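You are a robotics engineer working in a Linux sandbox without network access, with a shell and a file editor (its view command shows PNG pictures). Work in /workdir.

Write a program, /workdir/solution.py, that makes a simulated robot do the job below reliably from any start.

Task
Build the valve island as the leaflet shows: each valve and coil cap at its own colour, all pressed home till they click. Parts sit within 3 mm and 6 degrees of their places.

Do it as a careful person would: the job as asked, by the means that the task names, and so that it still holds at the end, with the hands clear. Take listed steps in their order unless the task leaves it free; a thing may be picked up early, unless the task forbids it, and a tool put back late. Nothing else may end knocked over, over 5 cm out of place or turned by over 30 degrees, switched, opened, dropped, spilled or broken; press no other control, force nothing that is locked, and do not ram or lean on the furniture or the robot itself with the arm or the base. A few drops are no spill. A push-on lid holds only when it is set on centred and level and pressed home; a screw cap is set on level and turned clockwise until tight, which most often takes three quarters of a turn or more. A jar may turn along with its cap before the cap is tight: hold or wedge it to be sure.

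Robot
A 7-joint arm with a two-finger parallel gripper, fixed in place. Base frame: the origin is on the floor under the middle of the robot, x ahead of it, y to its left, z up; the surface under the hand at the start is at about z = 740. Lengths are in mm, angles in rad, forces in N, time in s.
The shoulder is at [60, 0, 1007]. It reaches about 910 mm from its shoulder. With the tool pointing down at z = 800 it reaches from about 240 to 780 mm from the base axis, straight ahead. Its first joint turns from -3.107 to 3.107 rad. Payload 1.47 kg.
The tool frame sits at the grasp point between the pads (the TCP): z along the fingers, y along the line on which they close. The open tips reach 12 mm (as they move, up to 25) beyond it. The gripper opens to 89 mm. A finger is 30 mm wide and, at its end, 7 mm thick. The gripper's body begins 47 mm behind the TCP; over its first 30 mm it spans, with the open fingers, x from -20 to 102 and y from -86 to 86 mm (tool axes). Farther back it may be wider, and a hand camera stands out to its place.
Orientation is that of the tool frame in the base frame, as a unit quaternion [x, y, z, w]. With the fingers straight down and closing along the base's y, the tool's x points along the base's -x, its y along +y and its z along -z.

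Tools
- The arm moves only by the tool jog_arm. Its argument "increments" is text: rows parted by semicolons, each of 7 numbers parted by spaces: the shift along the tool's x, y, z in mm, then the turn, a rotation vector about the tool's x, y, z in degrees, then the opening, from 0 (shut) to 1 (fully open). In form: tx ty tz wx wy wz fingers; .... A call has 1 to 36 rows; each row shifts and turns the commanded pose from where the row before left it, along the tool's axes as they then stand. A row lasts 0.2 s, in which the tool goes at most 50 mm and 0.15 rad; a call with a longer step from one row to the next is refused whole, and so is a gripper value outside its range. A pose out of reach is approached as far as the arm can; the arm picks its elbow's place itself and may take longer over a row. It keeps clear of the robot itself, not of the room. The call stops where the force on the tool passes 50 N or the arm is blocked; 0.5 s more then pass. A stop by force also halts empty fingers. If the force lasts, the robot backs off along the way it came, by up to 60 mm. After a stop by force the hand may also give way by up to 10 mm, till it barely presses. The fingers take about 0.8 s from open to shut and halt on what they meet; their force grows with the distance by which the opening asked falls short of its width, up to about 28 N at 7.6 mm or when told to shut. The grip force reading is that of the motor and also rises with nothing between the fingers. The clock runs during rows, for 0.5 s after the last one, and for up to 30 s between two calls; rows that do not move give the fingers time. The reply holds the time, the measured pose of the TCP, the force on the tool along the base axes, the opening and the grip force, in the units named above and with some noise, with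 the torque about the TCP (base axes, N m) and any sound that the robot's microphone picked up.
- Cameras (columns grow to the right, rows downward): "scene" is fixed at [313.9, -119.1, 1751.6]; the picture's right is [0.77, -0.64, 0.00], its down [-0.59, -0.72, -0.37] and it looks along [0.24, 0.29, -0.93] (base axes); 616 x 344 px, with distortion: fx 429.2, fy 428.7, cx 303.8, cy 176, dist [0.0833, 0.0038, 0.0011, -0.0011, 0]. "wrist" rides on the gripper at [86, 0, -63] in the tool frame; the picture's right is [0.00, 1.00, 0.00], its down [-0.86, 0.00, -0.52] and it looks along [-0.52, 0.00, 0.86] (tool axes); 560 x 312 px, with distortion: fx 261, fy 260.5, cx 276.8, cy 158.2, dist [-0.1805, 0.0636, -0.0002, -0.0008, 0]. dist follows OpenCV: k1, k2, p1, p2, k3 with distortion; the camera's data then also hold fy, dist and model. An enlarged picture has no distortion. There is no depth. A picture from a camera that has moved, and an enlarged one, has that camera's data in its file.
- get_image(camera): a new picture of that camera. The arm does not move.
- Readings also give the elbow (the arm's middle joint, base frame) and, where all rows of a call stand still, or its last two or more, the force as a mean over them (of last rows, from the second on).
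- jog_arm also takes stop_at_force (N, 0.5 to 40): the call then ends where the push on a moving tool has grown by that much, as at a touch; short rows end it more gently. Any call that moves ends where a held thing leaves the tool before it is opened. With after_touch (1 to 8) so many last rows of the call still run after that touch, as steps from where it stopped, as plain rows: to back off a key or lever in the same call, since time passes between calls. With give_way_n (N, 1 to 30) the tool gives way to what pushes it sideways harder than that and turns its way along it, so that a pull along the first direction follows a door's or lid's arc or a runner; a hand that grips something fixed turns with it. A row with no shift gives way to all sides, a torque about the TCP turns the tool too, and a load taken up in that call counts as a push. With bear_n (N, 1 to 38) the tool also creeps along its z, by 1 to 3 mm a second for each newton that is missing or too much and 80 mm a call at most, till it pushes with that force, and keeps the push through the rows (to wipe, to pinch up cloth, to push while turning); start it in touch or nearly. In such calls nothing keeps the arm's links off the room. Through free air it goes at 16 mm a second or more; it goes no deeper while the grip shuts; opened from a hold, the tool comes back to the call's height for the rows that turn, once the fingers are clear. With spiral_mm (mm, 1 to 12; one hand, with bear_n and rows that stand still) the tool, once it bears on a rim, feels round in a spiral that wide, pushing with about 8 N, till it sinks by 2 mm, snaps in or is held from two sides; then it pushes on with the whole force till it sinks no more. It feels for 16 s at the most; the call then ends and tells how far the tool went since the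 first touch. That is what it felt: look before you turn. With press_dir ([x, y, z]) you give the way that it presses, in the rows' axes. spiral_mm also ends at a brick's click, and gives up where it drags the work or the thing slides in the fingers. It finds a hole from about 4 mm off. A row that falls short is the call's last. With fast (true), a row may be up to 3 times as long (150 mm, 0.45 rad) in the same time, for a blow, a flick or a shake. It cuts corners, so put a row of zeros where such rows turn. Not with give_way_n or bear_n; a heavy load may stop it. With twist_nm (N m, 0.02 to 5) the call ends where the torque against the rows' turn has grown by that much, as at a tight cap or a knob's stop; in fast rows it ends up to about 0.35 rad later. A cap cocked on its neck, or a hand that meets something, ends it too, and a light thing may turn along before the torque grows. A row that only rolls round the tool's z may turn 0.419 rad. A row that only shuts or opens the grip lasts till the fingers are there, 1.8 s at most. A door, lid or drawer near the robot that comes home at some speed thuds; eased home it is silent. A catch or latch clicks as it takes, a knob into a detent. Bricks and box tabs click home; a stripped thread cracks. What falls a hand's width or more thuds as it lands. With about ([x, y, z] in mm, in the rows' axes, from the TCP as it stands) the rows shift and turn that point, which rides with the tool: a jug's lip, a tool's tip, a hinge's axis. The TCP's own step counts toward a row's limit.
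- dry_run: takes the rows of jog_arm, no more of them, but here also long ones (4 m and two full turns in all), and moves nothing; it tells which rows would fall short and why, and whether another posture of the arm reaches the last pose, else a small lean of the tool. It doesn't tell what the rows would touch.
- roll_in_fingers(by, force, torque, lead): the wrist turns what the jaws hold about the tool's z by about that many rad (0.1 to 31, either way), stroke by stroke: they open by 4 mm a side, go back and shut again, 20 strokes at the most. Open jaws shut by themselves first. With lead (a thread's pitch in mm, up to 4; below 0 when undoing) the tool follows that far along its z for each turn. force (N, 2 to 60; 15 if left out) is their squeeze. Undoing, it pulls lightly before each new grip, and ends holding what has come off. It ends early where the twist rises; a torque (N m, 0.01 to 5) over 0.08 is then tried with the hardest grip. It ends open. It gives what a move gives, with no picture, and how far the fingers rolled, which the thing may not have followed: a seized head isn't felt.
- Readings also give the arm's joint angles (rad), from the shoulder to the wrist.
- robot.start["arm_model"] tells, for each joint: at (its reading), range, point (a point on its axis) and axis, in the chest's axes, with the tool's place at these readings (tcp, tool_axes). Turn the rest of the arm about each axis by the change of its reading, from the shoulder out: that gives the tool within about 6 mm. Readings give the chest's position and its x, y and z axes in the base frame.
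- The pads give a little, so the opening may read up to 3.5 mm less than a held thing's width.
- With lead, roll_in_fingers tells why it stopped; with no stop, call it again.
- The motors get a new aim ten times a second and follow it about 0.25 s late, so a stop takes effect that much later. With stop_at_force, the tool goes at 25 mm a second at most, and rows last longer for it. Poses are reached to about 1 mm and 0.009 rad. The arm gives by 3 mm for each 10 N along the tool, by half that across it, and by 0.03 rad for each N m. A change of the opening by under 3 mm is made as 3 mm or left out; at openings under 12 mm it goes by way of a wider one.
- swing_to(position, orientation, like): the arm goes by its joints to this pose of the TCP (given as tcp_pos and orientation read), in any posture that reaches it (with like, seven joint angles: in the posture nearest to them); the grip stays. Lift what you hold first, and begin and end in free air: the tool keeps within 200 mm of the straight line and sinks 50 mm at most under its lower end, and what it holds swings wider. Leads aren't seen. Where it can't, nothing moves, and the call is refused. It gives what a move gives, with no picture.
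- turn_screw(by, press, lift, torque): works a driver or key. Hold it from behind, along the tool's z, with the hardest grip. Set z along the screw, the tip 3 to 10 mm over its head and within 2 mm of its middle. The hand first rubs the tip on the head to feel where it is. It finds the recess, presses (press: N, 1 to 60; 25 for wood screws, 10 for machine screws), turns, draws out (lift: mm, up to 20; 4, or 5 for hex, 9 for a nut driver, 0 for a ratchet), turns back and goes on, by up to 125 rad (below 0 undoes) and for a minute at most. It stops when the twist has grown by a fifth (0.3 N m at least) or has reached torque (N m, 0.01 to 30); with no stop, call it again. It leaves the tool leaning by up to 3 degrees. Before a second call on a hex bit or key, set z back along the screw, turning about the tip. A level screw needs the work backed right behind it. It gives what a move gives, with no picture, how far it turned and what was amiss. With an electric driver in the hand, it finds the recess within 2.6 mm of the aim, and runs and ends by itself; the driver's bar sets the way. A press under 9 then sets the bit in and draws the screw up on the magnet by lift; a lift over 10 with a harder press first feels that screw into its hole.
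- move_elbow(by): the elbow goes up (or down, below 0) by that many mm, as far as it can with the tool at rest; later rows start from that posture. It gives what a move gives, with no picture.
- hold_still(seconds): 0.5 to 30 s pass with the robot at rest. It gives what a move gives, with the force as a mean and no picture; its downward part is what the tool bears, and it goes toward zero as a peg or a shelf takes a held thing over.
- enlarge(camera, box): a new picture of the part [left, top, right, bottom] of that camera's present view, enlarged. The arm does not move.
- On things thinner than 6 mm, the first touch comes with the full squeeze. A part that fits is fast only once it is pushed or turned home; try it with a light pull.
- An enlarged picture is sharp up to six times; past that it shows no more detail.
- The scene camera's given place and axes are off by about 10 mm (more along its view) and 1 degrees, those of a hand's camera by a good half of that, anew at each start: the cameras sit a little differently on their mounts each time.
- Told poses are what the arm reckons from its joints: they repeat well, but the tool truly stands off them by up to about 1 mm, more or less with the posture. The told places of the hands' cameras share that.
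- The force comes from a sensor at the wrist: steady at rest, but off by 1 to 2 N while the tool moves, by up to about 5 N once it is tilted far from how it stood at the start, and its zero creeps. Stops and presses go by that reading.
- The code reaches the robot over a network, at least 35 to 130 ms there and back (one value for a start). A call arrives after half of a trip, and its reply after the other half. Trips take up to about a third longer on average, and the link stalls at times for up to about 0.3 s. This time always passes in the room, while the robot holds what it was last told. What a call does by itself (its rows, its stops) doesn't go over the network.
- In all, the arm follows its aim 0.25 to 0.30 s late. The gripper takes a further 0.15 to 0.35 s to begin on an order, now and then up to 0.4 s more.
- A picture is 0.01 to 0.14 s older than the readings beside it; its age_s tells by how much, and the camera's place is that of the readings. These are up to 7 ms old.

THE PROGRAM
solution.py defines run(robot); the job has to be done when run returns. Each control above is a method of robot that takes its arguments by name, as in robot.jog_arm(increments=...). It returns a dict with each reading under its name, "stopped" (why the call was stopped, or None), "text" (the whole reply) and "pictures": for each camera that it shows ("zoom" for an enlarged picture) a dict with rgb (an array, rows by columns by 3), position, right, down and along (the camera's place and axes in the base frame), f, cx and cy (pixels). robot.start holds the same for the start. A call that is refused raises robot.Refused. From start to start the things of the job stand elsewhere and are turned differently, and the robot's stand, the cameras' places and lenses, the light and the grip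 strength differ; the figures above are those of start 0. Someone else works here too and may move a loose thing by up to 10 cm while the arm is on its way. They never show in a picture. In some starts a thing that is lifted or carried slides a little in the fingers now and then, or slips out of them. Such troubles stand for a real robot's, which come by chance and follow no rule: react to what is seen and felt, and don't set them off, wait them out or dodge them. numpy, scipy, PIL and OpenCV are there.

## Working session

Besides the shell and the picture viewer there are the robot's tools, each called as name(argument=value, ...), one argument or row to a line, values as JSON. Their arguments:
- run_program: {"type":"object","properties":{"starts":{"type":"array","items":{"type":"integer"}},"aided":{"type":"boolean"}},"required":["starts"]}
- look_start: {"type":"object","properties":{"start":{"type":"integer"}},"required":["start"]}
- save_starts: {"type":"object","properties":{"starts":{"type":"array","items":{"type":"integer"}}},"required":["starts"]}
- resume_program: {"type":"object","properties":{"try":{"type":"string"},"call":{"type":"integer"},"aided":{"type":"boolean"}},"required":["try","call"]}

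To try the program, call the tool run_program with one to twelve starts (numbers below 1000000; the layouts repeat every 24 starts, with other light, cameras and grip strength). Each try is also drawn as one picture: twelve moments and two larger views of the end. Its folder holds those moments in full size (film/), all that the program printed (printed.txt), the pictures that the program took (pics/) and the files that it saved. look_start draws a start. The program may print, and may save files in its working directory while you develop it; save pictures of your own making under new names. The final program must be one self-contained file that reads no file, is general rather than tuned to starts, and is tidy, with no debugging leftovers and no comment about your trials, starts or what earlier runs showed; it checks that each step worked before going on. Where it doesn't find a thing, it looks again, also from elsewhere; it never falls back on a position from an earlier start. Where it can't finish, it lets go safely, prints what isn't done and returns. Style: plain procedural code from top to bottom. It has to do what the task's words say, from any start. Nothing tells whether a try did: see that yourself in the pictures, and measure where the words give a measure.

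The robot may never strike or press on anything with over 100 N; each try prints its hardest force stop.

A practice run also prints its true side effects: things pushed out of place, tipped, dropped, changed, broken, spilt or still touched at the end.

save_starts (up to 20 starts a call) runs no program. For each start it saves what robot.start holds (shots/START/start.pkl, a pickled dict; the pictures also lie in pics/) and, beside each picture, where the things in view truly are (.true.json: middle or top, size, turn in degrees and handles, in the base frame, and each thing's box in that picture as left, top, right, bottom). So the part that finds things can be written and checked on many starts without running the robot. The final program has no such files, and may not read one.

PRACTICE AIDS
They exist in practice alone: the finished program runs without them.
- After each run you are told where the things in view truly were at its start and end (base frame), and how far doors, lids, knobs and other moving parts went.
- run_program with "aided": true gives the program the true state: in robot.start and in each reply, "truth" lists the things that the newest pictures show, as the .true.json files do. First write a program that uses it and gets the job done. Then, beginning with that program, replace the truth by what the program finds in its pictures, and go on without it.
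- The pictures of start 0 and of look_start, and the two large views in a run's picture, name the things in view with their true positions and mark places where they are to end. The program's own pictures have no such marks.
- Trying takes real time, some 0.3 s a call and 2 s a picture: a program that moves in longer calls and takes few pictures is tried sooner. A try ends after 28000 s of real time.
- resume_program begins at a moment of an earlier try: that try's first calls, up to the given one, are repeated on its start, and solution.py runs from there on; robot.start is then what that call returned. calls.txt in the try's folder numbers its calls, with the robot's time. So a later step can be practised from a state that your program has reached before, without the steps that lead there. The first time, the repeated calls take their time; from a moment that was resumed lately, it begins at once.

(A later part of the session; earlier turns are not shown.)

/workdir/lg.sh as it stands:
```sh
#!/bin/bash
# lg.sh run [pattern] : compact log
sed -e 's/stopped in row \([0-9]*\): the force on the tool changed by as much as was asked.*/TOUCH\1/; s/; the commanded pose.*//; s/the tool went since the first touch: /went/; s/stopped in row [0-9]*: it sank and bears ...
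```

```bash
cd /workdir; ./lg.sh 052_start247 | grep -v "glance\|set down" | cut -c1-130
```

```text
[921] inspect: coil n3 c0.87 e0.61 err[-0.1 0.5 0.4] tilt 1/0 yaw -91/-90
[921] misfit: 1.2 0.1 0.9 -0.8 False
[929] inspect: coil n3 c0.85 e0.62 err[-0.8 -0.8 0.3] tilt 0/0 yaw -90/-89
[929] misfit: 0.7 -0.0 0.4 0.3 False
[936] inspect: coil n3 c0.87 e0.54 err[-0.4 0.5 0.7] tilt 2/0 yaw -91/-90
[936] misfit: 0.4 0.3 1.5 -0.6 False
[942] inspect: coil n3 c0.83 e0.60 err[-0.2 -0.2 0.2] tilt 3/4 yaw -97/-97
[942] misfit: 3.6 0.9 3.1 -7.5 False
[950] grip: gap 28.1 for 28.1 slack [-0. 0. -0.2 0. 0.2 0. ] F[0.2, -0.2, 0.7]
[951] turned: 0 [ 0.7 -0.5 0.3] [-0.05, 0.05, -0.02]
[959] inspect: coil n3 c0.84 e0.68 err[-0.5 -0.6 0.5] tilt 3/4 yaw -91/-91
[959] misfit: 3.2 1.2 2.7 -0.8 False
[965] inspect: coil n3 c0.80 e0.59 err[-0.7 -0.5 0.5] tilt 4/4 yaw -91/-91
[965] misfit: 3.3 1.1 4.4 -1.0 False
[971] inspect: green cap n3 c0.96 e0.63 err[-0.5 0.3 1. ] tilt 1/0 yaw -102/-93
[971] misfit: 0.4 0.7 0.8 0 True
[977] inspect: blue cap n3 c0.99 e0.65 err[-0.8 0.7 1.2] tilt 2/0 yaw 51/-134
[977] misfit: 0.9 0.9 1.5 0 True
[983] inspect: red cap n3 c0.99 e0.66 err[-0.1 0.5 0.8] tilt 0/0 yaw 138/-124
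[983] misfit: 0.3 0.5 0.4 0 True
[989] inspect: yellow cap n3 c0.99 e0.71 err[-0.2 0.6 1.5] tilt 3/4 yaw 26/-26
[989] misfit: 4.4 1.2 3.3 0 True
[989] move: yellow cap cost 1.7 axis [ 1. 0. -0.] lean 3/0 w19.0 open 26.0 way 0 at [62. 10. 56.]
[998] grip: gap 18.8 for 19.0 slack [ 0.8 -0. 0.5 -0. 0.2 0. ] F[0.7, 0.1, 0.6]
[999] [0.1, 0.3, -1.6] heard: pop
[1004] lowered: [ 0. 0.3 10.7] F[0.4, -0.4, -1.3] gap 18.8 TOUCH3
[1005] push: h 13.1 xy [587.5 115.1] d [-1.5 0. -3.4] F[0.4 0.1 3.8] T[-0.11, 0.13, 0.02] rot [ 0.1 -0.2 -0. ]
[1006] push: h 12.9 xy [587.9 114.9] d [-2.7 0.1 -6.7] F[1.3 0. 7.2] T[-0.06, 0.16, 0.01] rot [ 0.2 -0.6 -0.1]
[1007] push: h 12.5 xy [589.4 114.9] d [-4.9 -0.1 -9.8] F[ 2.4 0.1 10.1] T[-0.01, 0.01, 0.0] rot [-0. -0.3 -0.2]
[1008] push: h 11.4 xy [590.5 113.2] d [ -6.4 1.4 -12.2] F[ 2.7 -1.4 14.3] T[-0.09, 0.02, -0.02] rot [ 0.3 -0.4 0. ]
[1009] push: h 11.4 xy [591.4 113.9] d [ -7.7 0.3 -15.6] F[ 2.2 -0.8 18.2] T[-0.12, -0.01, -0.01] rot [-0.1 0.1 0.2]
[1011] felt: [-0.3 5.4 7. ] F[0.1, -0.5, 7.0] gap 18.8 went[0.3, 1.2, -2.0]
[1011] pressed: [-0.3 5.4 7. ] F[0.1, -0.5, 7.0] gap 18.8 went[0.3, 1.2, -2.0]
[1012] PRINT: yellow cap: the part did not go into its seat
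[1026] inspect: yellow cap n3 c0.99 e0.24 err[-17.5 -48.8 16.8] tilt 72/90 yaw 37/-19
[1067] survey: missing []
[1074] inspect: yellow cap n3 c0.75 e0.51 err[0.4 0.2 1.6] tilt 94/90 yaw -12/-19
[1074] misfit: 204.2 -80.7 93.7 0 False
[1074] move: yellow cap cost 6.0 axis [1. 0. 0.] lean 64/30 w19.0 open 26.0 way 0 at [ -65. -143. -18.]
[1083] grip: gap 18.8 for 19.0 slack [ 0.4 0. -0.5 0. 0.2 0. ] F[0.2, -1.2, 0.2]
[1090] lowered: [ 0.1 0.6 10. ] F[-0.3, 0.7, 0.7] gap 18.8 TOUCH3
[1091] push: h 12.4 xy [587.2 93.5] d [-1.2 0.2 -3.4] F[ 0.2 -0.4 5.5] T[-0.04, 0.03, -0.01] rot [ 0.2 -0.2 -0.1]
[1092] push: h 12.4 xy [587.2 93.6] d [-2. -0.1 -6.9] F[-0.1 -0.8 9.7] T[0.08, 0.06, 0.01] rot [ 0.2 -0.2 -0.1]
[1093] push: h 12.4 xy [587.7 93.5] d [ -3.4 -0.2 -10.4] F[-1.8 -0.3 16.2] T[0.2, 0.09, 0.04] rot [0. 0. 0.]
[1094] push: h 12.1 xy [587.2 92.8] d [ -3.7 0.3 -12.2] F[-1. -0.7 18.4] T[0.29, 0.08, 0.04] rot [ 0.2 -0.2 -0. ]
[1096] felt: [1.3 0. 8.7] F[-3.4, 0.4, 7.8] gap 18.8 went[-0.5, 0.1, -1.1]
[1096] pressed: [1.3 0. 8.7] F[-3.4, 0.4, 7.8] gap 18.8 went[-0.5, 0.1, -1.1]
[1097] PRINT: yellow cap: the part did not go into its seat
[1110] inspect: yellow cap n3 c1.00 e0.21 err[44.7 8.7 17.6] tilt 46/90 yaw -94/98
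[1151] survey: missing []
[1157] inspect: yellow cap n3 c0.73 e0.43 err[1. 0.2 1.2] tilt 95/90 yaw 106/98
[1157] misfit: 242.6 -81.1 94.9 0 False
[1157] move: yellow cap cost 7.0 axis [ 1. -0. 0.] lean 5/60 w19.0 open 26.0 way 14 at [ 5. -218. -19.]
[1163] touched at: 16.2
[1163] PRINT: yellow cap: the fingers met something
[1170] inspect: yellow cap n3 c0.83 e0.51 err[0.6 0.6 1.1] tilt 92/90 yaw -84/98
[1170] misfit: 243.0 -81.3 91.7 0 False
[1170] move: yellow cap cost 6.8 axis [ 1. 0. -0.] lean 32/60 w19.0 open 26.0 way 0 at [ 5. -218. -19.]
[1178] grip: gap 18.8 for 19.0 slack [-0.2 -0. -0.5 0. -0.2 0. ] F[-0.1, 0.4, 0.8]
[1179] refused: [ 1. -0.6 -0.4 3. -1.2 0.5 -1.6] [ 0.4 0.3 -0. 2.6 0.5 -0.9 -0.1]
[1186] [-0.4, 0.1, 1.2] stopped in row 3: the held thing left the tool
[1186] PRINT: yellow cap: the arm cannot get there
[1194] inspect: yellow cap n3 c0.00 e0.05 err[-102.6 61.7 0.7] tilt 72/90 yaw -30/-68
[1235] survey: missing []
[1242] inspect: yellow cap n3 c0.89 e0.55 err[0.4 0.5 1.1] tilt 92/90 yaw -62/-68
[1242] misfit: 138.7 -81.2 91.6 0 False
[1242] move: yellow cap cost 6.2 axis [ 1. 0. -0.] lean 32/60 w19.0 open 26.0 way 0 at [ 69. -122. -19.]
[1250] grip: gap 18.4 for 19.0 slack [ 0.1 0. -0.3 -0. -0. -0. ] F[-0.3, 0.7, 1.0]
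[1251] [-0.3, 0.4, 0.7] stopped in row 2: the held thing left the tool
[1251] PRINT: yellow cap: the hand met something, or lost what it held
[1260] inspect: coil n3 c0.88 e0.62 err[0.1 0.4 0.9] tilt 0/0 yaw -90/-90
[1260] misfit: 1.1 0.6 0.1 -0.4 False
[1264] refused: [ 0.8 0.8 -0. 1.1 -0.7 1.6 1.1] [-0.6 -0.6 1.2 2.9 -0.3 -0.5 -0.3]
[1266] inspect: coil n3 c0.85 e0.62 err[-0.7 0.3 0.5] tilt 2/0 yaw -90/-89
[1266] misfit: 1.2 0.2 1.7 -0.1 False
[1272] inspect: coil n3 c0.83 e0.63 err[-0.5 -0.3 0.4] tilt 1/1 yaw -94/-94
[1272] misfit: 0.6 0.0 1.0 -3.8 False
[1280] grip: gap 24.0 for 24.0 slack [ 0.1 0. 0.3 0. -0.1 0. ] F[-0.2, 0.4, 0.5]
[1281] turned: 0 [-0.2 0.2 0.5] [-0.03, 0.0, 0.01]
[1289] inspect: coil n3 c0.81 e0.63 err[-0.9 0.5 0.9] tilt 0/1 yaw -90/-90
[1289] misfit: 1.1 0.5 0.2 -0.1 False
[1295] inspect: coil n3 c0.86 e0.16 err[-14.3 -43.1 -24.8] tilt 94/1 yaw -95/-90
[1336] survey: missing ['coil']
[1361] survey: missing []
[1367] inspect: coil n3 c0.90 e0.56 err[-0.1 0.1 0.6] tilt 90/90 yaw -74/39
[1367] misfit: 125.4 -60.7 89.6 16.1 False
[1367] move: coil cost 9.2 axis [-0. -1. 0.] lean 30/60 w28.1 open 36.0 way 1 at [ 47. -105. -20.]
[1375] grip: gap 28.3 for 28.1 slack [-0. -0. -0.3 -0. -0.1 -0. ] F[-0.2, 0.8, 0.8]
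[1380] PRINT: coil: the hand met something, or lost what it held
[1397] inspect: coil n3 c0.63 e0.20 err[-2.6 -1.1 -3.6] tilt 92/125 yaw 58/-152
[1439] survey: missing ['coil']
[1465] survey: missing []
[1471] inspect: coil n3 c0.74 e0.49 err[-1.1 0.4 0.3] tilt 126/125 yaw -152/-152
[1471] misfit: 225.5 -51.0 126.0 -62.3 False
[1471] move: coil cost 13.1 axis [-0. -1. 0.] lean 23/15 w28.1 open 48.0 way 14 at [ -60. -179. -2.]
[1479] grip: gap 28.1 for 28.1 slack [-0.4 -0. -0.4 0. 0.1 -0. ] F[0.8, -0.6, 1.0]
[1482] PRINT: coil: the hand met something, or lost what it held
[1495] inspect: coil n3 c0.87 e0.26 err[-1. -0. -1.] tilt 84/125 yaw -7/178
[1536] survey: missing []
[1542] inspect: coil n3 c0.90 e0.35 err[-0.8 -0. 1.2] tilt 90/125 yaw 179/178
[1542] misfit: 147.0 -50.1 90.0 -90.9 False
[1542] move: coil cost 11.3 axis [-0. -0. -1.] lean 6/30 w26.2 open 34.0 way 10 at [ 27. -135. -9.]
[1546] PRINT: coil: the part is not where it was
[1553] inspect: coil n3 c0.81 e0.37 err[-0.9 -0.5 1.1] tilt 90/125 yaw -180/178
[1553] misfit: 147.0 -50.2 89.6 -89.7 False
[1553] move: coil cost 11.3 axis [0. 0. 1.] lean 6/30 w26.2 open 34.0 way 6 at [ 28. -135. -9.]
[1561] grip: gap 28.1 for 26.2 slack [ 0.2 0. 0.2 -0. -0. 0. ] F[0.1, 0.3, 0.3]
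[1564] PRINT: coil: the hand met something, or lost what it held
[1578] inspect: coil n3 c0.86 e0.25 err[ 1. -0. -1.3] tilt 97/125 yaw 167/179
[1620] survey: missing []
[1626] inspect: coil n3 c0.75 e0.43 err[ 0.6 -0.5 -0.2] tilt 124/125 yaw 176/179
[1626] misfit: 243.3 -51.5 123.7 -94.0 False
[1626] move: coil cost 13.1 axis [-0. -1. -0.] lean 34/0 w28.0 open 36.0 way 2 at [ -39. -220. -3.]
[1634] grip: gap 28.1 for 28.0 slack [-0.3 0. -0.7 0. 0.3 -0. ] F[0.0, -0.1, 0.3]
[1638] PRINT: coil: the hand met something, or lost what it held
[1651] inspect: green cap n3 c0.99 e0.61 err[-0.2 -0.4 0.9] tilt 1/0 yaw 165/-93
[1651] misfit: 0.7 0.6 1.5 0 True
[1657] inspect: blue cap n3 c0.99 e0.62 err[-0.4 0.3 0.8] tilt 1/0 yaw -92/-134
[1657] misfit: 0.3 0.5 1.3 0 True
[1663] inspect: red cap n3 c1.00 e0.64 err[0. 0.3 0.7] tilt 3/1 yaw -116/-124
[1663] misfit: 1.0 0.4 2.8 0 True
[1669] inspect: coil n3 c0.87 e0.62 err[0.5 0.4 0.6] tilt 1/0 yaw -91/-90
[1669] misfit: 0.9 0.3 0.6 -1.5 False
[1675] inspect: coil n3 c0.82 e0.58 err[-0.4 -0.4 0.3] tilt 0/0 yaw -91/-89
[1675] misfit: 0.4 -0.1 0.4 -0.9 False
[1681] inspect: coil n3 c0.89 e0.66 err[-0.2 0. 0.1] tilt 1/1 yaw -91/-90
[1681] misfit: 1.2 -0.2 1.2 -1.0 False
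[1688] inspect: coil n3 c0.79 e0.47 err[ 0.1 -0.4 0.6] tilt 90/90 yaw 136/135
[1688] misfit: 155.9 -36.7 90.2 -134.2 False
[1688] move: coil cost 10.3 axis [-0. -0. 1.] lean 34/45 w26.2 open 34.0 way 8 at [ 72. -155. 4.]
[1691] PRINT: coil: the hand met something, or lost what it held
[1698] inspect: coil n3 c0.78 e0.52 err[-0.1 -0.4 0.4] tilt 90/90 yaw 134/135
[1698] misfit: 156.1 -36.9 89.9 -136.4 False
[1698] move: coil cost 10.4 axis [ 0. 0. -1.] lean 49/30 w26.2 open 34.0 way 4 at [ 72. -155. 4.]
[1704] PRINT: coil: the hand met something, or lost what it held
[1711] inspect: coil n3 c0.79 e0.57 err[-0.1 0.6 0.8] tilt 90/90 yaw 134/134
[1711] misfit: 156.1 -36.6 90.0 -135.8 False
[1711] move: coil cost 10.6 axis [ 0. 0. -1.] lean 64/15 w26.2 open 34.0 way 16 at [ 72. -155. 4.]
[1714] PRINT: coil: the hand met something, or lost what it held
[1721] inspect: coil n3 c0.85 e0.57 err[-0.1 -0.5 1. ] tilt 91/90 yaw 137/134
[1721] misfit: 156.1 -36.3 90.6 -132.9 False
[1721] move: coil cost 14.0 axis [-0. -0. 1.] lean 49/30 w26.2 open 34.0 way 16 at [ 72. -155. 5.]
[1724] PRINT: coil: the hand met something, or lost what it held
[1731] inspect: coil n3 c0.80 e0.52 err[ 0.7 -0.2 0.3] tilt 89/90 yaw 131/134
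[1731] misfit: 155.3 -37.0 89.4 -139.1 False
[1731] move: coil cost 14.0 axis [ 0. 0. -1.] lean 34/45 w26.2 open 34.0 way 8 at [ 72. -155. 4.]
[1735] PRINT: coil: the hand met something, or lost what it held
[1742] inspect: green cap n3 c0.98 e0.62 err[-0.7 -0.1 0.5] tilt 0/0 yaw -33/-93
[1742] misfit: 0.7 0.2 0.4 0 True
[1748] inspect: blue cap n3 c0.98 e0.63 err[-0.7 0. 0.6] tilt 0/0 yaw 23/-134
[1748] misfit: 0.6 0.3 0.2 0 True
[1755] inspect: red cap n3 c0.99 e0.62 err[-0.3 0.1 0.3] tilt 2/1 yaw -98/-124
[1755] misfit: 1.2 0.0 2.0 0 True
[1755] PRINT: [('coil', False, np.False_), ('yellow cap', False, np.False_)]
```

```bash
cd /workdir && ls && wc -l src/* && cat build.sh final.sh
```

```text
L.py
R.py
ba.py
build.sh
dev_main.py
drop_test.py
e1.py
e2.py
e3.py
e4.py
e5.py
e6.py
e7.py
em.py
final.sh
final_a.py
final_b.py
fit0.py
fits
lg.sh
lib0.py
meas.py
mem.sh
mont.py
old
par.sh
pics
plan_test.py
roll2.py
roll_test.py
runs
shots
slips.py
slips2.py
slips3.py
sm.py
solution.py
solution_029.py
src
src_ctx4
src_ctx5
src_ctx6
src_ctx7
src_ctx8
src_ctx9
start0
sub.py
survey_test.py
t.py
t1.py
t2.py
t3.py
t4.py
t5.py
t6.py
t68.py
t68b.py
t68c.py
t68d.py
t68e.py
t68f.py
t7.py
t70.py
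t71.py
t72.py
t8.py
t80.py
t81.py
t82.py
t83.py
t9.py
tr.py
v
yaw.py
   91 src/10_base.py
   82 src/15_solids.py
   70 src/20_kit.py
   52 src/30_arm.py
  112 src/35_room.py
  147 src/40_move.py
  209 src/45_camera.py
  111 src/48_paint.py
   60 src/50_fit.py
   94 src/55_table.py
  204 src/60_search.py
  190 src/70_plan.py
  376 src/80_handle.py
  200 src/90_main.py
 1998 total
#!/bin/bash
# build.sh [try call [experiment file]]
cd /workdir; cat src/[0-9]*.py dev_main.py $3 > solution.py; [ -n "$1" ] && echo "RESUME = ('$1', $2)" >> solution.py; python3 -c "import ast;ast.parse(open('solution.py').read())"; wc -l solution.py
#!/bin/bash
cd /workdir; cat src/[0-9]*.py | grep -v '^ *DEBUG(' > ${1:-solution.py}; python3 -c "import ast;ast.parse(open('${1:-solution.py}').read())"; wc -l ${1:-solution.py}; grep -c DEBUG ${1:-solution.py}
```

```bash
cd /workdir && diff -ru src_ctx9 src; cat e7.py
```

```text
diff -ru src_ctx9/35_room.py src/35_room.py
--- src_ctx9/35_room.py	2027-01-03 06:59:48.988092007 +0000
+++ src/35_room.py	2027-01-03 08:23:01.639950170 +0000
@@ -8,6 +8,7 @@
 MAP_CORNER, MAP_SIZE = np.array([-520, -330]), np.array([1160, 680])
 SKY = 2000.0
 SWING_FLOOR = 60.0
+LINE_OF_SIGHT = np.linspace((86, 0, -63), (18, 0, 18), 25)
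 
 
 def tip_reach(gap):
diff -ru src_ctx9/70_plan.py src/70_plan.py
--- src_ctx9/70_plan.py	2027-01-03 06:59:48.989180133 +0000
+++ src/70_plan.py	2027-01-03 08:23:01.639380537 +0000
@@ -3,7 +3,10 @@
 # ---------------------------------------------------------------- ways to grip a part
 
 def make_grips(kind, closing_axes):
-    """Tool poses in a part's frame at which both pads lie well on it, with the cost of an unsure hold."""
+    """Tool poses in a part's frame at which both pads lie well on it, with the cost of an unsure hold.
+
+    An upright part that can spin lines itself up with the pads only in a grip from its front to its back.
+    """
     step, found = kind.form.radius / 9, []
     for axis in closing_axes:
         plane = frame_along(axis, X if axis[2] else Z)
@@ -33,7 +36,9 @@
             places = np.c_[side[k], (top + bottom)[k] / 2, tip[k] - tip_reach(width)] @ rotation.T
             found.append((pose(rotation, places), width, np.full(len(k), len(found)), hold, press))
     tool, width, family, hold_cost, press_cost = map(np.concatenate, zip(*found))
-    return Bag(tool=tool, width=width, family=family, hold_cost=hold_cost, press_cost=press_cost)
+    depth = width * (np.abs(tool[:, :3, 1] @ kind.twins[:, :3, 1].T).max(1) > 0.999)
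+    spin_cost = kind.spins * (12 * (depth < depth.max() - 1) + 0.1 * np.abs(inverse(tool)[:, 0, 3]))
+    return Bag(tool=tool, width=width, family=family, hold_cost=hold_cost, press_cost=press_cost, spin_cost=spin_cost)
 
 
 def openings_for(kind, placed, tools, widths):
@@ -48,11 +53,12 @@
 
 
 def crowding(room, tools, shut, opened):
-    """The cost of bringing the hand this close to the things around it (inf: it would touch them)."""
+    """The cost of bringing the hand this close to things (inf: it would touch them), or of their blocking its view."""
     hand, costs = hand_shape(shut, opened), np.full(len(tools), np.inf)
     k = np.flatnonzero(intrusion(room, tools, hand.points[::9], hand.levels[::9]) < 0)
     k = k[intrusion(room, tools[k], hand.points, hand.levels) < 0]
     costs[k] = 0.15 * np.clip(intrusion(room, tools[k], hand.points[hand.levels == TIGHT], ROOMY), 0, 8)
+    costs[k] += 1.5 * (intrusion(room, shifted(tools[k], 22 * Z), LINE_OF_SIGHT, ROOMY) > 0)
     return costs
 
 
@@ -141,12 +147,12 @@
     return None
 
 
-def plan_lift(job, part):
+def plan_lift(job, part, costs):
     """The best grip just to get hold of a part, if need be askew to its faces: it turns as the fingers shut."""
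     kind, room = part.kind, room_of(job, placed_parts(job, without=part))
     for degrees in ([0], [10] * 6, [20] * 6):
         turns = turn(np.array([X, -X, Y, -Y, Z, -Z])[:len(degrees)], np.array(degrees))
-        moves = [cheapest(job, part, grip_options(job, room, kind, part.pose, askew), [(kind.grips.hold_cost, None)])
+        moves = [cheapest(job, part, grip_options(job, room, kind, part.pose, askew), [(costs, None)])
                  for askew in turns]
         if any(moves):
             return min(filter(None, moves), key=lambda move: move.cost)
@@ -169,14 +175,16 @@
     room = room_of(job, placed_parts(job, without=part))
     take, seat = grip_options(job, room, kind, part.pose, levelling(part)), grip_options(job, room, kind, part.seat)
     finish = seat.cost + grips.press_cost + grips.hold_cost
-    ways = [(finish if to_seat else finish + np.inf, seat)]
-    if np.isfinite(take.cost.min()) and (take.cost + ways[0][0]).min() > finish.min() + 4.5:
+    easy = to_seat & (take.cost + finish < finish.min() + 4.5)
+    move = cheapest(job, part, take, [(np.where(easy, finish, np.inf), seat)])
+    if move is None and np.isfinite(take.cost.min()):
+        finish[np.isin(grips.family, grips.family[easy])] = np.inf
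         stops, onward = stopovers(job, room, part), finish
         for _ in range(4):
             via = [stop.put.cost + grips.hold_cost + 2 + stop.risk + (stop.take.cost + onward).min() for stop in stops]
             onward = np.min([finish, *via], axis=0)
-        ways += [(costs, stop.put) for costs, stop in zip(via, stops)]
-    move = cheapest(job, part, take, ways)
-    if move and move.way:
-        part.stops.append(stops[move.way - 1].lying)
-    return move or plan_lift(job, part)
+        ways = [(np.where(to_seat, finish, np.inf), seat)] + [(costs, stop.put) for costs, stop in zip(via, stops)]
+        move = cheapest(job, part, take, ways)
+        if move and move.way:
+            part.stops.append(stops[move.way - 1].lying)
+    return move or plan_lift(job, part, grips.hold_cost)
diff -ru src_ctx9/80_handle.py src/80_handle.py
--- src_ctx9/80_handle.py	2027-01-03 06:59:48.989206064 +0000
+++ src/80_handle.py	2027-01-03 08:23:01.638778605 +0000
@@ -317,7 +317,7 @@
 
 def grip_in_seat(job, part):
     """Grips a part that is in its seat, and tells how far off it sits."""
-    move, off = plan_lift(job, part), misfit(part)
+    move, off = plan_lift(job, part, part.kind.grips.hold_cost + part.kind.grips.spin_cost), misfit(part)
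     if move is None:
         raise Stuck("there is no room to grip it")
     grip(job, part, move)
@@ -333,9 +333,9 @@
 
 
 def straighten(job, part):
-    """Sets a part upright that is cocked in its seat, and presses it on."""
+    """Sets a part right that is cocked or turned in its seat, and presses it on while the fingers hold it so."""
     above = grip_in_seat(job, part).above
-    tool = part.seat @ inverse(job.in_hand)
+    tool = max(part.seat @ part.kind.twins @ inverse(job.in_hand), key=lambda twin: twin[:3, 0] @ job.tool[:3, 0])
     job.pressed, job.idle_force = part, job.force
     glide(job, shifted(tool, (above + 0.5) * Z))
     DEBUG('straightened', job.force, job.reply['torque'], step_between(job.aim, job.tool))
diff -ru src_ctx9/90_main.py src/90_main.py
--- src_ctx9/90_main.py	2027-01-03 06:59:48.989143713 +0000
+++ src/90_main.py	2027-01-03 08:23:01.640376711 +0000
@@ -8,7 +8,7 @@
 
     def part(name, place, base=None):
         return Bag(kind=kinds[name], seat=job.manifold @ pose(place=place), base=base, pose=None, home=False,
-                   clicked=False, corrections=0, stops=[])
+                   clicked=False, corrections=[], stops=[])
 
     valves = [part(f"{colour} valve", (x, 0, 0)) for colour, x in STATIONS.items()]
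     coils = [part("coil", (x, 10, 28), valve) for x, valve in zip(STATIONS.values(), valves)]
@@ -23,9 +23,9 @@
     One that was pressed and is fast without a click stays: it counts as clicked if it also sits flush.
     """
     DEBUG('move', job, part, move)
-    off, pressed = misfit(part), part.corrections == 3
+    off, pressed = misfit(part), len(part.corrections) == 3
     grip(job, part, move)
-    part.clicked, part.corrections = False, 0
+    part.clicked, part.corrections = False, []
     if pressed and withstands_pull(job):
         part.clicked = off.tilt < 3.5 and off.above < 2.5
         return let_go(job)
@@ -98,21 +98,25 @@
     upright = part.clicked or (off.tilt < (20 if kind.round else 10) and abs(off.turn) < 31)
     entered = upright and off.aside < 4 and off.above < (kind.lead - 1 if kind.latches else 2.5)
     loose = kind.latches and not part.clicked
-    leaning = kind.latches and off.tilt > 2 and any(other.base is part for other in job.parts)
-    if not entered or (loose and part.corrections == 3):
+    bears = any(other.base is part for other in job.parts)
+    leaning = kind.latches and (off.aside > 1.8 if part.base else bears and off.tilt > 2)
+    if not entered or (loose and len(part.corrections) == 3):
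         if any(other.base is part and other.home for other in job.parts):
             raise Stuck("it does not look right under its cap")
         move = plan_move(job, part)
         return transfer(job, part, move) if move else make_way(job, part)
-    part.corrections += 1
-    if abs(off.turn) > 3.5 and not part.clicked and part.corrections <= 2:
-        turn_in_seat(job, part)
-    elif loose and leaning and off.tilt > 3 and part.corrections != 2:
-        straighten(job, part)
-    elif loose or (leaning and part.corrections <= 2):
-        press_home(job, part)
+    early = len(part.corrections) < 2
+    if abs(off.turn) > (8 if kind.spins else 3.5) and not part.clicked and early:
+        correct = turn_in_seat
+    elif loose and (kind.spins or (bears and off.tilt > 3)) and straighten not in part.corrections[-1:]:
+        correct = straighten
+    elif loose or (leaning and early):
+        correct = press_home
     else:
-        part.home = sits_well(part) or part.corrections > 2
+        correct, part.home = None, sits_well(part) or not early
+    part.corrections.append(correct)
+    if correct:
+        correct(job, part)
 
 
 def attempt(job, step, part):
@@ -150,15 +154,15 @@
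 
 
 def assemble(job):
-    """Brings all parts home. The coils can still turn under their caps, so they are checked again at the end."""
+    """Brings all parts home. Coils can still turn and stacks lean, so coils and caps are checked again at the end."""
     for part in job.parts * 2:
         bring_home(job, part)
-    coils = [part for part in job.parts if part.home and not part.kind.latches]
+    stacked = [part for part in job.parts if part.home and part.base]
     for _ in range(3):
-        for coil in coils:
-            coil.home, coil.corrections = False, 0
-            bring_home(job, coil)
-        if all(coil.home and coil.corrections == 1 for coil in coils):
+        for part in stacked:
+            part.home, part.corrections = False, []
+            bring_home(job, part)
+        if all(part.home and not any(part.corrections) for part in stacked):
             break
 
 

def experiment(job):
    for p in job.parts: p.home = True
    assemble(job)
    print([(p.kind.name, p.home, sits_well(p)) for p in job.parts if not (p.home and sits_well(p))])
```

```bash
cd /workdir && cp final_b.py solution.py && cat src/90_main.py src/80_handle.py
```

```text
# ---------------------------------------------------------------- the job

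def list_parts(job):
    """The parts with their seats, in the leaflet's order, each with the part that it sits on."""
    kinds = make_kinds()

    def part(name, place, base=None):
        return Bag(kind=kinds[name], seat=job.manifold @ pose(place=place), base=base, pose=None, home=False,
                   clicked=False, corrections=[], stops=[])

    valves = [part(f"{colour} valve", (x, 0, 0)) for colour, x in STATIONS.items()]
    coils = [part("coil", (x, 10, 28), valve) for x, valve in zip(STATIONS.values(), valves)]
    caps = [part(f"{colour} cap", (x, 10, 55), coil) for (colour, x), coil in zip(STATIONS.items(), coils)]
    fittings = [part("silencer", (108, 17, 0)), part("silencer", (108, -17, 0)), part("elbow", (-112, 0, 0))]
    return valves + coils + caps + fittings


def transfer(job, part, move):
    """Takes a part to where the move leads.

    One that was pressed and is fast without a click stays: it counts as clicked if it also sits flush.
    """
    DEBUG('move', job, part, move)
    off, pressed = misfit(part), len(part.corrections) == 3
    grip(job, part, move)
    part.clicked, part.corrections = False, []
    if pressed and withstands_pull(job):
        part.clicked = off.tilt < 3.5 and off.above < 2.5
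        return let_go(job)
    rise(job)
    if move.target is None:
        set_aside(job)
    elif move.way == 0:
        insert(job, move.target)
    else:
        set_down(job, move.target)


def recover(job):
    """Gets the hand empty and into free air, and notes the poses that failed."""
    for way_down in (set_aside, set_aside, put_back, lower_and_leave):
        job.failures += [] if job.attempt is None else [job.attempt]
        job.attempt = None
        if job.held:
            set_gap(job, 0)
            if job.gap < 6:
                job.held.pose, job.held = job.taken_from, None
        with suppress(Stuck):
            rise(job)
        if job.held is None:
            break
        with suppress(Stuck):
            way_down(job)
    refresh(job)


def locate(job, part):
    """Measures a part where it was last seen; if it isn't there, looks over the whole work place again."""
    if part.pose is not None:
        inspect(job, part)
    if part.pose is None:
        survey_again(job, part)
        if part.pose is not None:
            inspect(job, part)
    if part.pose is None:
        raise Stuck("it is nowhere to be seen")


def park(job, part):
    """Moves a part to a free spot of the table."""
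    locate(job, part)
    move = plan_move(job, part, to_seat=False)
    if move:
        transfer(job, part, move)
    else:
        draw_out(job, part)


def make_way(job, part):
    """For a part that the fingers cannot get round: parks its nearest loose neighbour, or else draws it out."""
    def distance(other):
        return np.linalg.norm(other.pose[:3, 3] - part.pose[:3, 3])

    others = [other for other in job.parts if other is not part and other.pose is not None and not other.home]
    if others and min(map(distance, others)) < 100:
        park(job, min(others, key=distance))
    else:
        draw_out(job, part)


def advance(job, part):
    """One step that brings a part nearer to being home."""
    locate(job, part)
    kind, off = part.kind, misfit(part)
    DEBUG('misfit', off.aside, off.above, off.tilt, off.turn, part.clicked)
    upright = part.clicked or (off.tilt < (20 if kind.round else 10) and abs(off.turn) < 31)
    entered = upright and off.aside < 4 and off.above < (kind.lead - 1 if kind.latches else 2.5)
    loose = kind.latches and not part.clicked
    bears = any(other.base is part for other in job.parts)
    leaning = kind.latches and (off.aside > 1.8 if part.base else bears and off.tilt > 2)
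    if not entered or (loose and len(part.corrections) == 3):
        if any(other.base is part and other.home for other in job.parts):
            raise Stuck("it does not look right under its cap")
        move = plan_move(job, part)
        return transfer(job, part, move) if move else make_way(job, part)
    early = len(part.corrections) < 2
    if abs(off.turn) > (8 if kind.spins else 3.5) and not part.clicked and early:
        correct = turn_in_seat
    elif loose and (kind.spins or (bears and off.tilt > 3)) and straighten not in part.corrections[-1:]:
        correct = straighten
    elif loose or (leaning and early):
        correct = press_home
    else:
        correct, part.home = None, sits_well(part) or not early
    part.corrections.append(correct)
    if correct:
        correct(job, part)


def attempt(job, step, part):
    """Carries out a step, and tells whether it worked."""
    job.attempt = None
    DEBUG('state', job)
    try:
        step(job, part)
    except (Stuck, job.robot.Refused) as trouble:
        print(f"{part.kind.name}: {trouble}")
        recover(job)
        return False
    return True


def bring_home(job, part):
    troubles = 0
    for _ in range(14):
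        if part.home or troubles == 5 or (part.base and not part.base.home):
            break
        troubles += not attempt(job, advance, part)


def clear_manifold(job):
    """Parks those parts beforehand that the growing island would shut in."""
    island = room_of(job, [(part.kind.solids, part.seat) for part in job.parts])
    table = room_of(job, [])
    for part in job.parts[1:]:
        if part.pose is not None and (np.abs(carry(inverse(job.manifold), part.pose[:3, 3])[:2]) < (230, 140)).all():
            now, later = ((grip_options(job, room, part.kind, part.pose).cost + part.kind.grips.hold_cost).min()
                          for room in (table, island))
            DEBUG('shut in', part.kind.name, now, later)
            if later > min(now + 1.5, 5):
                attempt(job, park, part)


def assemble(job):
    """Brings all parts home. Coils can still turn and stacks lean, so coils and caps are checked again at the end."""
    for part in job.parts * 2:
        bring_home(job, part)
    stacked = [part for part in job.parts if part.home and part.base]
    for _ in range(3):
        for part in stacked:
            part.home, part.corrections = False, []
            bring_home(job, part)
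        if all(part.home and not any(part.corrections) for part in stacked):
            break


def set_up(job):
    """Finds the manifold, maps the table and finds the parts. False if the manifold could not be made out."""
    for manifold in sightings(job):
        job.manifold = manifold
        try:
            views = first_look(job)
        except Stuck as trouble:
            print(f"manifold: {trouble}")
            continue
        job.balance = colour_balance(job, views)
        map_table(job, [develop(job, view) for view in views])
        job.parts = list_parts(job)
        survey(job, views)
        return True
    return False


def stand_clear(job):
    """Takes the hand high over the table, to the first station that it can reach."""
    next(visit(job, [(0, -90, 90), *OVERVIEW], 0), None)


def run(robot):
    job = begin(robot)
    if not set_up(job):
        print("Nothing is done: the manifold is nowhere in sight.")
        return
    clear_manifold(job)
    assemble(job)
    stand_clear(job)
    left = [part.kind.name for part in job.parts if not (part.home and sits_well(part))]
    print(f"Not done: {', '.join(left)}" if left else "The valve island is built.")


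# ---------------------------------------------------------------- looking at parts

def refresh(job):
    job.room = room_of(job, placed_parts(job))


def survey(job, views, lost=None):
    find_loose_parts(job, views, lost)
    refresh(job)
    DEBUG('survey', job)


def survey_again(job, lost):
    """Finds all loose parts anew, from other places than before; for a lost one it also looks far to the back."""
    set_gap(job, FULL_GAP)
    shift, views = job.random.uniform(-35, 35, 3), []
    for stations in (OVERVIEW, FAR_BACK):
        views += [develop(job, view) for _ in visit(job, stations, shift) for view in quarters(job)]
        survey(job, views, lost)
        if lost.pose is not None:
            break


def views_around(job, part):
    """Close pictures of a part from three sides, as far apart as the arm and the things around allow."""
    point = carry(part.pose, part.kind.form.middle)
    lean, bearing, roll = grid((20, 35, 48), np.arange(0, 360, 30) + job.random.uniform(0, 30), (0, 90, 180, 270)).T
    sights = unit(heading(bearing) * np.tan(np.radians(lean))[:, None] + Z)
    goals = poses_to_look(job, point + 280 * sights, point, bearing + roll)
    others = room_of(job, placed_parts(job, without=part))
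    blocked = intrusion(others, pose(frame_along(sights, X), point), np.arange(18, 280, 4)[:, None] * Z, BARE) > 0
    joints, costs = postures(job, job.room, goals)
    costs += 1.5 * blocked + np.where(intrusion(job.room, goals, outline_points(job), SWING) < 0, 0, np.inf)
    views, apart = [], np.full(len(goals), 0.6)
    for _ in range(8):
        k = np.argmax(2.5 * apart - costs - 0.2 * np.abs(joints - job.joints).max(1))
        if len(views) == 3 or np.isinf(costs[k]):
            break
        costs[k] = np.inf
        with suppress(Stuck):
            travel(job, goals[k], joints[k])
            views.append(develop(job, photograph_of(job, point, part.kind.form.radius + 14)))
            imagine(job, views[-1], placed_parts(job, without=part))
            apart = np.minimum(apart if len(views) > 1 else 1.1, np.linalg.norm(sights - sights[k], axis=1))
    return views


def inspect(job, part):
    """Measures a part's pose from close by; it is None if the part is no longer there."""
    kind, views = part.kind, views_around(job, part)
    if not views:
        raise Stuck("the camera cannot get a look at it")
    fits = [settle(job, kind, part.pose, views), fit_at(job, kind, carry(part.pose, kind.middle), views)]
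    if np.linalg.norm(part.pose[:3, 3] - part.seat[:3, 3]) < 10:
        fits.append(settle(job, kind, part.seat, views))
    best = max(fits, key=lambda fit: fit.score)
    for _ in range(3):
        if best.edges < 0.5:
            best = max(best, settle(job, kind, best.pose, views), key=lambda fit: fit.score)
    DEBUG('inspect', job, part, views, best)
    part.pose = best.pose if convincing(job, part, best) else None
    axis = best.pose[:3, 2]
    lies_on_hexagon = len(kind.twins) == 6 and abs(axis[2] + 0.07) < 0.09
    if part.pose is not None and (kind.round or lies_on_hexagon):
        part.pose = pose(frame_along(axis, np.cross(Z, axis)), part.pose[:3, 3])
    refresh(job)


def glance(job, part, placed, loose):
    """A part's pose as one picture from the hand's place shows it, or None if it doesn't show it there.

    One picture tells little of depth, so the pose stays close to the given one unless the part has clearly moved.
    Then it is fitted with the stiffness given as loose.
    """
    kind, middle = part.kind, carry(placed, part.kind.form.middle)
    view = develop(job, photograph_of(job, middle, kind.form.radius + 6))
    imagine(job, view, placed_parts(job, without=part))
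    stiff = np.diag([8] * 3 + [2e4] * 3)
    near = judge(kind, fit_edges(kind.form, placed, [view], (1.5, 1.2, 1, 0.8), stiff), [view])
    far = judge(kind, fit_edges(kind.form, placed, [view], (7, 5, 4, 3, 2, 1.5, 1.2, 1, 0.8), loose), [view])
    apart = project(view, carry(far.pose, kind.hull)) - project(view, carry(near.pose, kind.hull))
    apart = np.linalg.norm(apart, axis=1).mean() * np.linalg.norm(view.pose[:3, 3] - middle) / view.f
    best = far if apart > 1 and far.edges > near.edges + 0.05 and far.score > near.score else near
    DEBUG('glance', job, part, [view], best, placed, near, far)
    return best.pose if best.colours > 0.4 and best.edges > 0.3 else None


# ---------------------------------------------------------------- taking and leaving parts

def move_gently(job, goal, guard=6):
    if np.abs(goal - job.aim).max() > 0.01 and not glide(job, goal, guard):
        raise Stuck("the hand met something, or lost what it held")


def come_over(job, tool, height):
    """Brings the hand to a height over a tool pose."""
    way = way_out(job, tool, outline_points(job))
    if way is None:
        raise Stuck("the pose is out of reach")
    travel(job, way.entry, way.joints)
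    move_gently(job, way.above)
    move_gently(job, shifted(tool, height * Z))


def rise(job):
    way = way_out(job, job.aim, outline_points(job))
    for goal in (way.above, way.entry) if way else (shifted(job.aim, 90 * Z),):
        move_gently(job, goal, guard=25)


def height_over(job, tool):
    return job.tool[2, 3] - tool[2, 3]


def grip(job, part, move):
    """Brings the fingers round a part and shuts them."""
    set_gap(job, move.opening)
    job.attempt = move.start @ move.grip
    come_over(job, job.attempt, 22)
    seen = glance(job, part, part.pose, np.diag([1] * 3 + [1e3] * 3))
    shift = None if seen is None else carry(seen, part.kind.middle) - carry(part.pose, part.kind.middle)
    if shift is None or np.linalg.norm(shift) > 4:
        raise Stuck("the part is not where it was")
    tool = shifted(job.attempt, shift * [1, 1, 0])
    move_gently(job, shifted(tool, 20 * Z))
    if not (glide(job, shifted(tool, 6 * Z), guard=4, row=3) and glide(job, tool, guard=3, row=1.5)):
        DEBUG('touched at', height_over(job, tool))
        if height_over(job, tool) > 2.5:
            raise Stuck("the fingers met something")
        glide(job, shifted(job.aim, 0.7 * Z))
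    slack = step_between(tool, job.tool) * [1, 0, 1, 0, 1, 0]
    set_gap(job, 0)
    DEBUG('grip', job, part, move, slack)
    if not move.width - 4 < job.gap < (move.opening - 3 if move.target is None else move.width + 2.8):
        set_gap(job, move.opening)
        raise Stuck("the fingers did not close on the part as they should")
    job.held, job.in_hand, job.release_gap = part, inverse(nudged(move.grip, slack)), move.opening
    job.taken_from, part.pose = part.pose, None
    refresh(job)


def look_in_hand(job):
    """Measures how the part sits in the fingers; it can only have slid along the pads."""
    axis = job.in_hand[1, :3]
    along, eye = np.outer(axis, axis), np.eye(3)
    stiffness = block_diag(0.3 * eye + 50 * along, 100 * eye + 2e4 * (eye - along))
    seen = glance(job, job.held, job.tool @ job.in_hand, stiffness)
    if seen is None:
        raise Stuck("the part has shifted in the fingers")
    job.in_hand = inverse(job.tool) @ seen


def carry_over(job, target, height):
    """Brings the held part to a height over a pose, and gives the tool pose that puts it there."""
    job.attempt = target @ inverse(job.in_hand)
    come_over(job, job.attempt, height + 12)
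    look_in_hand(job)
    kind, tool = job.held.kind, target @ inverse(job.in_hand)
    width = np.array([job.gap + 2])
    job.release_gap = min(FULL_GAP, np.ceil(openings_for(kind, target, tool[None], width)[0] / 2) * 2)
    hand = hand_shape(width[0] // 3 * 3, job.release_gap)
    if intrusion(job.room, tool[None], hand.points, BARE)[0] > 2:
        raise Stuck("the part has slid too far in the fingers")
    move_gently(job, shifted(tool, height * Z))
    return tool


def let_go(job):
    """Opens the fingers and rises."""
    part = job.held
    set_gap(job, job.release_gap)
    part.pose, job.held = job.tool @ job.in_hand, None
    refresh(job)
    rise(job)


def set_down(job, target):
    tool = carry_over(job, target, 5)
    glide(job, shifted(tool, -7 * Z), guard=2.5, row=1)
    DEBUG('set down at', height_over(job, tool))
    let_go(job)


def lower_and_leave(job):
    """Lowers the held part till it touches something, and lets go."""
    glide(job, shifted(job.aim, (job.manifold[2, 3] - MANIFOLD_HEIGHT + 8 - job.aim[2, 3]) * Z), guard=3, row=4)
    job.release_gap = min(FULL_GAP, job.gap + 25)
    let_go(job)


def set_aside(job):
    """Sets the held part down on a free spot of the table, however it sits in the fingers."""
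    spot = free_spot(job, job.room)[:3, 3]
    goals = pose(frame_along(-Z, heading(np.arange(0, 360, 45))), spot + Z * tip_reach(job.gap))
    job.attempt = goals[(postures(job, job.room, goals)[1] + failure_costs(job, goals)).argmin()]
    come_over(job, job.attempt, 70)
    lower_and_leave(job)


def put_back(job):
    come_over(job, job.taken_from @ inverse(job.in_hand), 30)
    glide(job, shifted(job.aim, -32 * Z), guard=3, row=2)
    let_go(job)


def top_of(placed, kind):
    corners = carry(placed, kind.form.corners)
    return corners[corners[:, 2] > corners[:, 2].max() - 1.5].mean(0)


def draw_out(job, part):
    """Draws a part that the fingers cannot get round into the open, with the shut fingertips on its top."""
    def merit(shift):
        way = shifted(part.pose, np.linspace(0.3, 1, 8)[:, None] * shift + 2 * Z)
        if intrusion(others, way, part.kind.bulk, BARE).max() > 0:
            return -np.inf
        return -min(9, grip_options(job, others, part.kind, way[-1]).cost.min()) - np.linalg.norm(way[-1, :2, 3]) / 50

    others = room_of(job, placed_parts(job, without=part))
    shift = max(50 * heading(np.arange(0, 360, 30)), key=merit)
    if np.isinf(merit(shift)):
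        raise Stuck("it is hemmed in on all sides")
    lean, bearing, roll = grid((0, 20, 35, 50, 62), range(0, 360, 15), (0, 90, 180, 270)).T
    turns = turn(Z, bearing) @ turn(Y, 180 - lean) @ turn(Z, roll)
    tips = carry(pose(turns), grid((-15, 0, 15), (-7, 0, 7), [tip_reach(0)]))
    lowest = tips[..., 2:] < tips[..., 2:].min(1, keepdims=True) + 0.1
    goals = pose(turns, top_of(part.pose, part.kind) - (tips * lowest).sum(1) / lowest.sum(1))
    costs = lean / 50 + failure_costs(job, goals)
    for poses in (goals, shifted(goals, shift)):
        costs += postures(job, others, poses)[1] + crowding(others, poses, 0, 0)
    for k in np.argsort(costs)[:min(20, np.isfinite(costs).sum())]:
        if way_out(job, goals[k], outline(0)):
            set_gap(job, 0)
            job.attempt = goals[k]
            come_over(job, job.attempt, 6)
            glide(job, shifted(job.aim, -10 * Z), guard=2, row=1)
            glide(job, shifted(job.aim, shift - 1.5 * Z), guard=9, row=3)
            DEBUG('drawn', shift, lean[k], job.force)
            part.pose = shifted(part.pose, shift / 2)
            return rise(job)
    raise Stuck("the fingers cannot get at it")


# ---------------------------------------------------------------- seating parts

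def push(job, limit, floor):
    """Presses straight down by small steps, till a click, a force or a height of the tool is reached.

    A loaded arm bends outward, so each step draws inward, gives way to any force from the side and turns the tool back.
    """
    upright, inward, clicked = job.tool[:3, :3], -unit(job.tool[:3, 3] * [1, 1, 0]), job.pressed.clicked
    for _ in range(20):
        force = job.force - job.idle_force
        if job.pressed.clicked != clicked or force[2] > limit or job.tool[2, 3] < floor:
            break
        depth = min(3.5, 0.7 * (limit - force[2]) + 0.8)
        step = np.clip(force * [0.16, 0.16, 0], -1, 1) + depth * (0.25 * inward - Z)
        glide(job, pose(upright @ job.tool[:3, :3].T @ job.aim[:3, :3], job.aim[:3, 3] + step))
        DEBUG('push', job, upright, floor)


def ease(job):
    """Takes the load off the arm."""
    glide(job, job.tool)


def feel_for_hole(job):
    jog(job, np.zeros((3, 6)), bear_n=10, spiral_mm=4, press_dir=(-job.tool[2, :3]).round(4).tolist())
    job.aim = job.tool


def insert(job, target):
    """Lowers the held part into its seat and presses it there.

    One that can spin in its hole is pressed too lightly for a click, since it cannot be turned right after that.
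    """
    part, kind = job.held, job.held.kind
    tool = carry_over(job, target, kind.lead + 3)
    job.pressed, job.idle_force, floor = part, job.force, tool[2, 3] - 2.5
    most = 4 if kind.spins else 38 if kind.latches else 12
    for _ in range(3):
        glide(job, shifted(tool, -2 * Z), guard=3.5, row=2)
        DEBUG('lowered', job, tool)
        if kind.latches:
            push(job, min(most, 18), floor)
        before = height_over(job, tool)
        if part.clicked or before < (kind.lead - 3 if kind.latches else 3):
            break
        ease(job)
        feel_for_hole(job)
        DEBUG('felt', job, tool)
        if kind.latches or height_over(job, tool) > before - 2:
            break
        tool = shifted(job.tool, -height_over(job, tool) * Z)
    entered = height_over(job, tool) < kind.lead - 2.5
    if entered and not part.clicked:
        push(job, most, floor)
    DEBUG('pressed', job, tool)
    ease(job)
    if not (entered or part.clicked):
        raise Stuck("the part did not go into its seat")
    let_go(job)


def withstands_pull(job):
    """Whether the held part stays where it is under a light pull."""
    idle = job.force[2]
    for _ in range(5):
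        glide(job, shifted(job.aim, Z))
        if idle - job.force[2] > 3.2:
            ease(job)
            return True
    return False


def grip_in_seat(job, part):
    """Grips a part that is in its seat, and tells how far off it sits."""
    move, off = plan_lift(job, part, part.kind.grips.hold_cost + part.kind.grips.spin_cost), misfit(part)
    if move is None:
        raise Stuck("there is no room to grip it")
    grip(job, part, move)
    return off


def turn_in_seat(job, part):
    """Turns a part about its upright axis till it stands as in the leaflet."""
    axis, back = part.pose[:3, 3], turn(Z, -grip_in_seat(job, part).turn)
    glide(job, pose(back, axis - back @ axis) @ job.aim)
    DEBUG('turned', 0, job.force, job.reply['torque'])
    let_go(job)


def straighten(job, part):
    """Sets a part right that is cocked or turned in its seat, and presses it on while the fingers hold it so."""
    above = grip_in_seat(job, part).above
    tool = max(part.seat @ part.kind.twins @ inverse(job.in_hand), key=lambda twin: twin[:3, 0] @ job.tool[:3, 0])
    job.pressed, job.idle_force = part, job.force
    glide(job, shifted(tool, (above + 0.5) * Z))
    DEBUG('straightened', job.force, job.reply['torque'], step_between(job.aim, job.tool))
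    push(job, 38, tool[2, 3] - 2.5)
    ease(job)
    let_go(job)


def press_home(job, part):
    """Presses on a part's top with the shut fingertips."""
    corners = part.kind.form.corners
    top = corners[corners[:, 2] > corners[:, 2].max() - 0.2].mean(0)
    goals = pose(frame_along(-Z, heading(np.arange(0, 360, 30))), carry(part.pose, top) + Z * tip_reach(0))
    others = room_of(job, placed_parts(job, without=part))
    costs = postures(job, others, goals)[1] + crowding(others, goals, 0, 0)
    if np.isinf(costs.min()):
        raise Stuck("there is no room to press")
    set_gap(job, 0)
    come_over(job, goals[costs.argmin()], 6)
    job.pressed, job.idle_force = part, job.force
    glide(job, shifted(job.aim, -9 * Z), guard=3, row=1.5)
    push(job, 25 if part.clicked else 42, carry(part.seat, top)[2] + tip_reach(0) - 4)
    ease(job)
    DEBUG('top press', job, goals[costs.argmin()])
    rise(job)


def misfit(part):
    """How far a part is from its seat: aside and above in mm, its tilt and its turn in degrees."""
    kind, offset = part.kind, inverse(part.seat) @ part.pose
    shift, pitch = carry(offset, kind.middle) - kind.middle, 360 / len(kind.twins)
    angle = 0 if kind.round else (bearing_of(offset[:3, 0]) + pitch / 2) % pitch - pitch / 2
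    return Bag(aside=np.hypot(*shift[:2]), above=shift[2], tilt=np.degrees(np.arccos(min(offset[2, 2], 1))), turn=angle)


def sits_well(part):
    off = misfit(part)
    return np.hypot(off.aside, off.above) < 3 and max(off.tilt, abs(off.turn)) < 6
```

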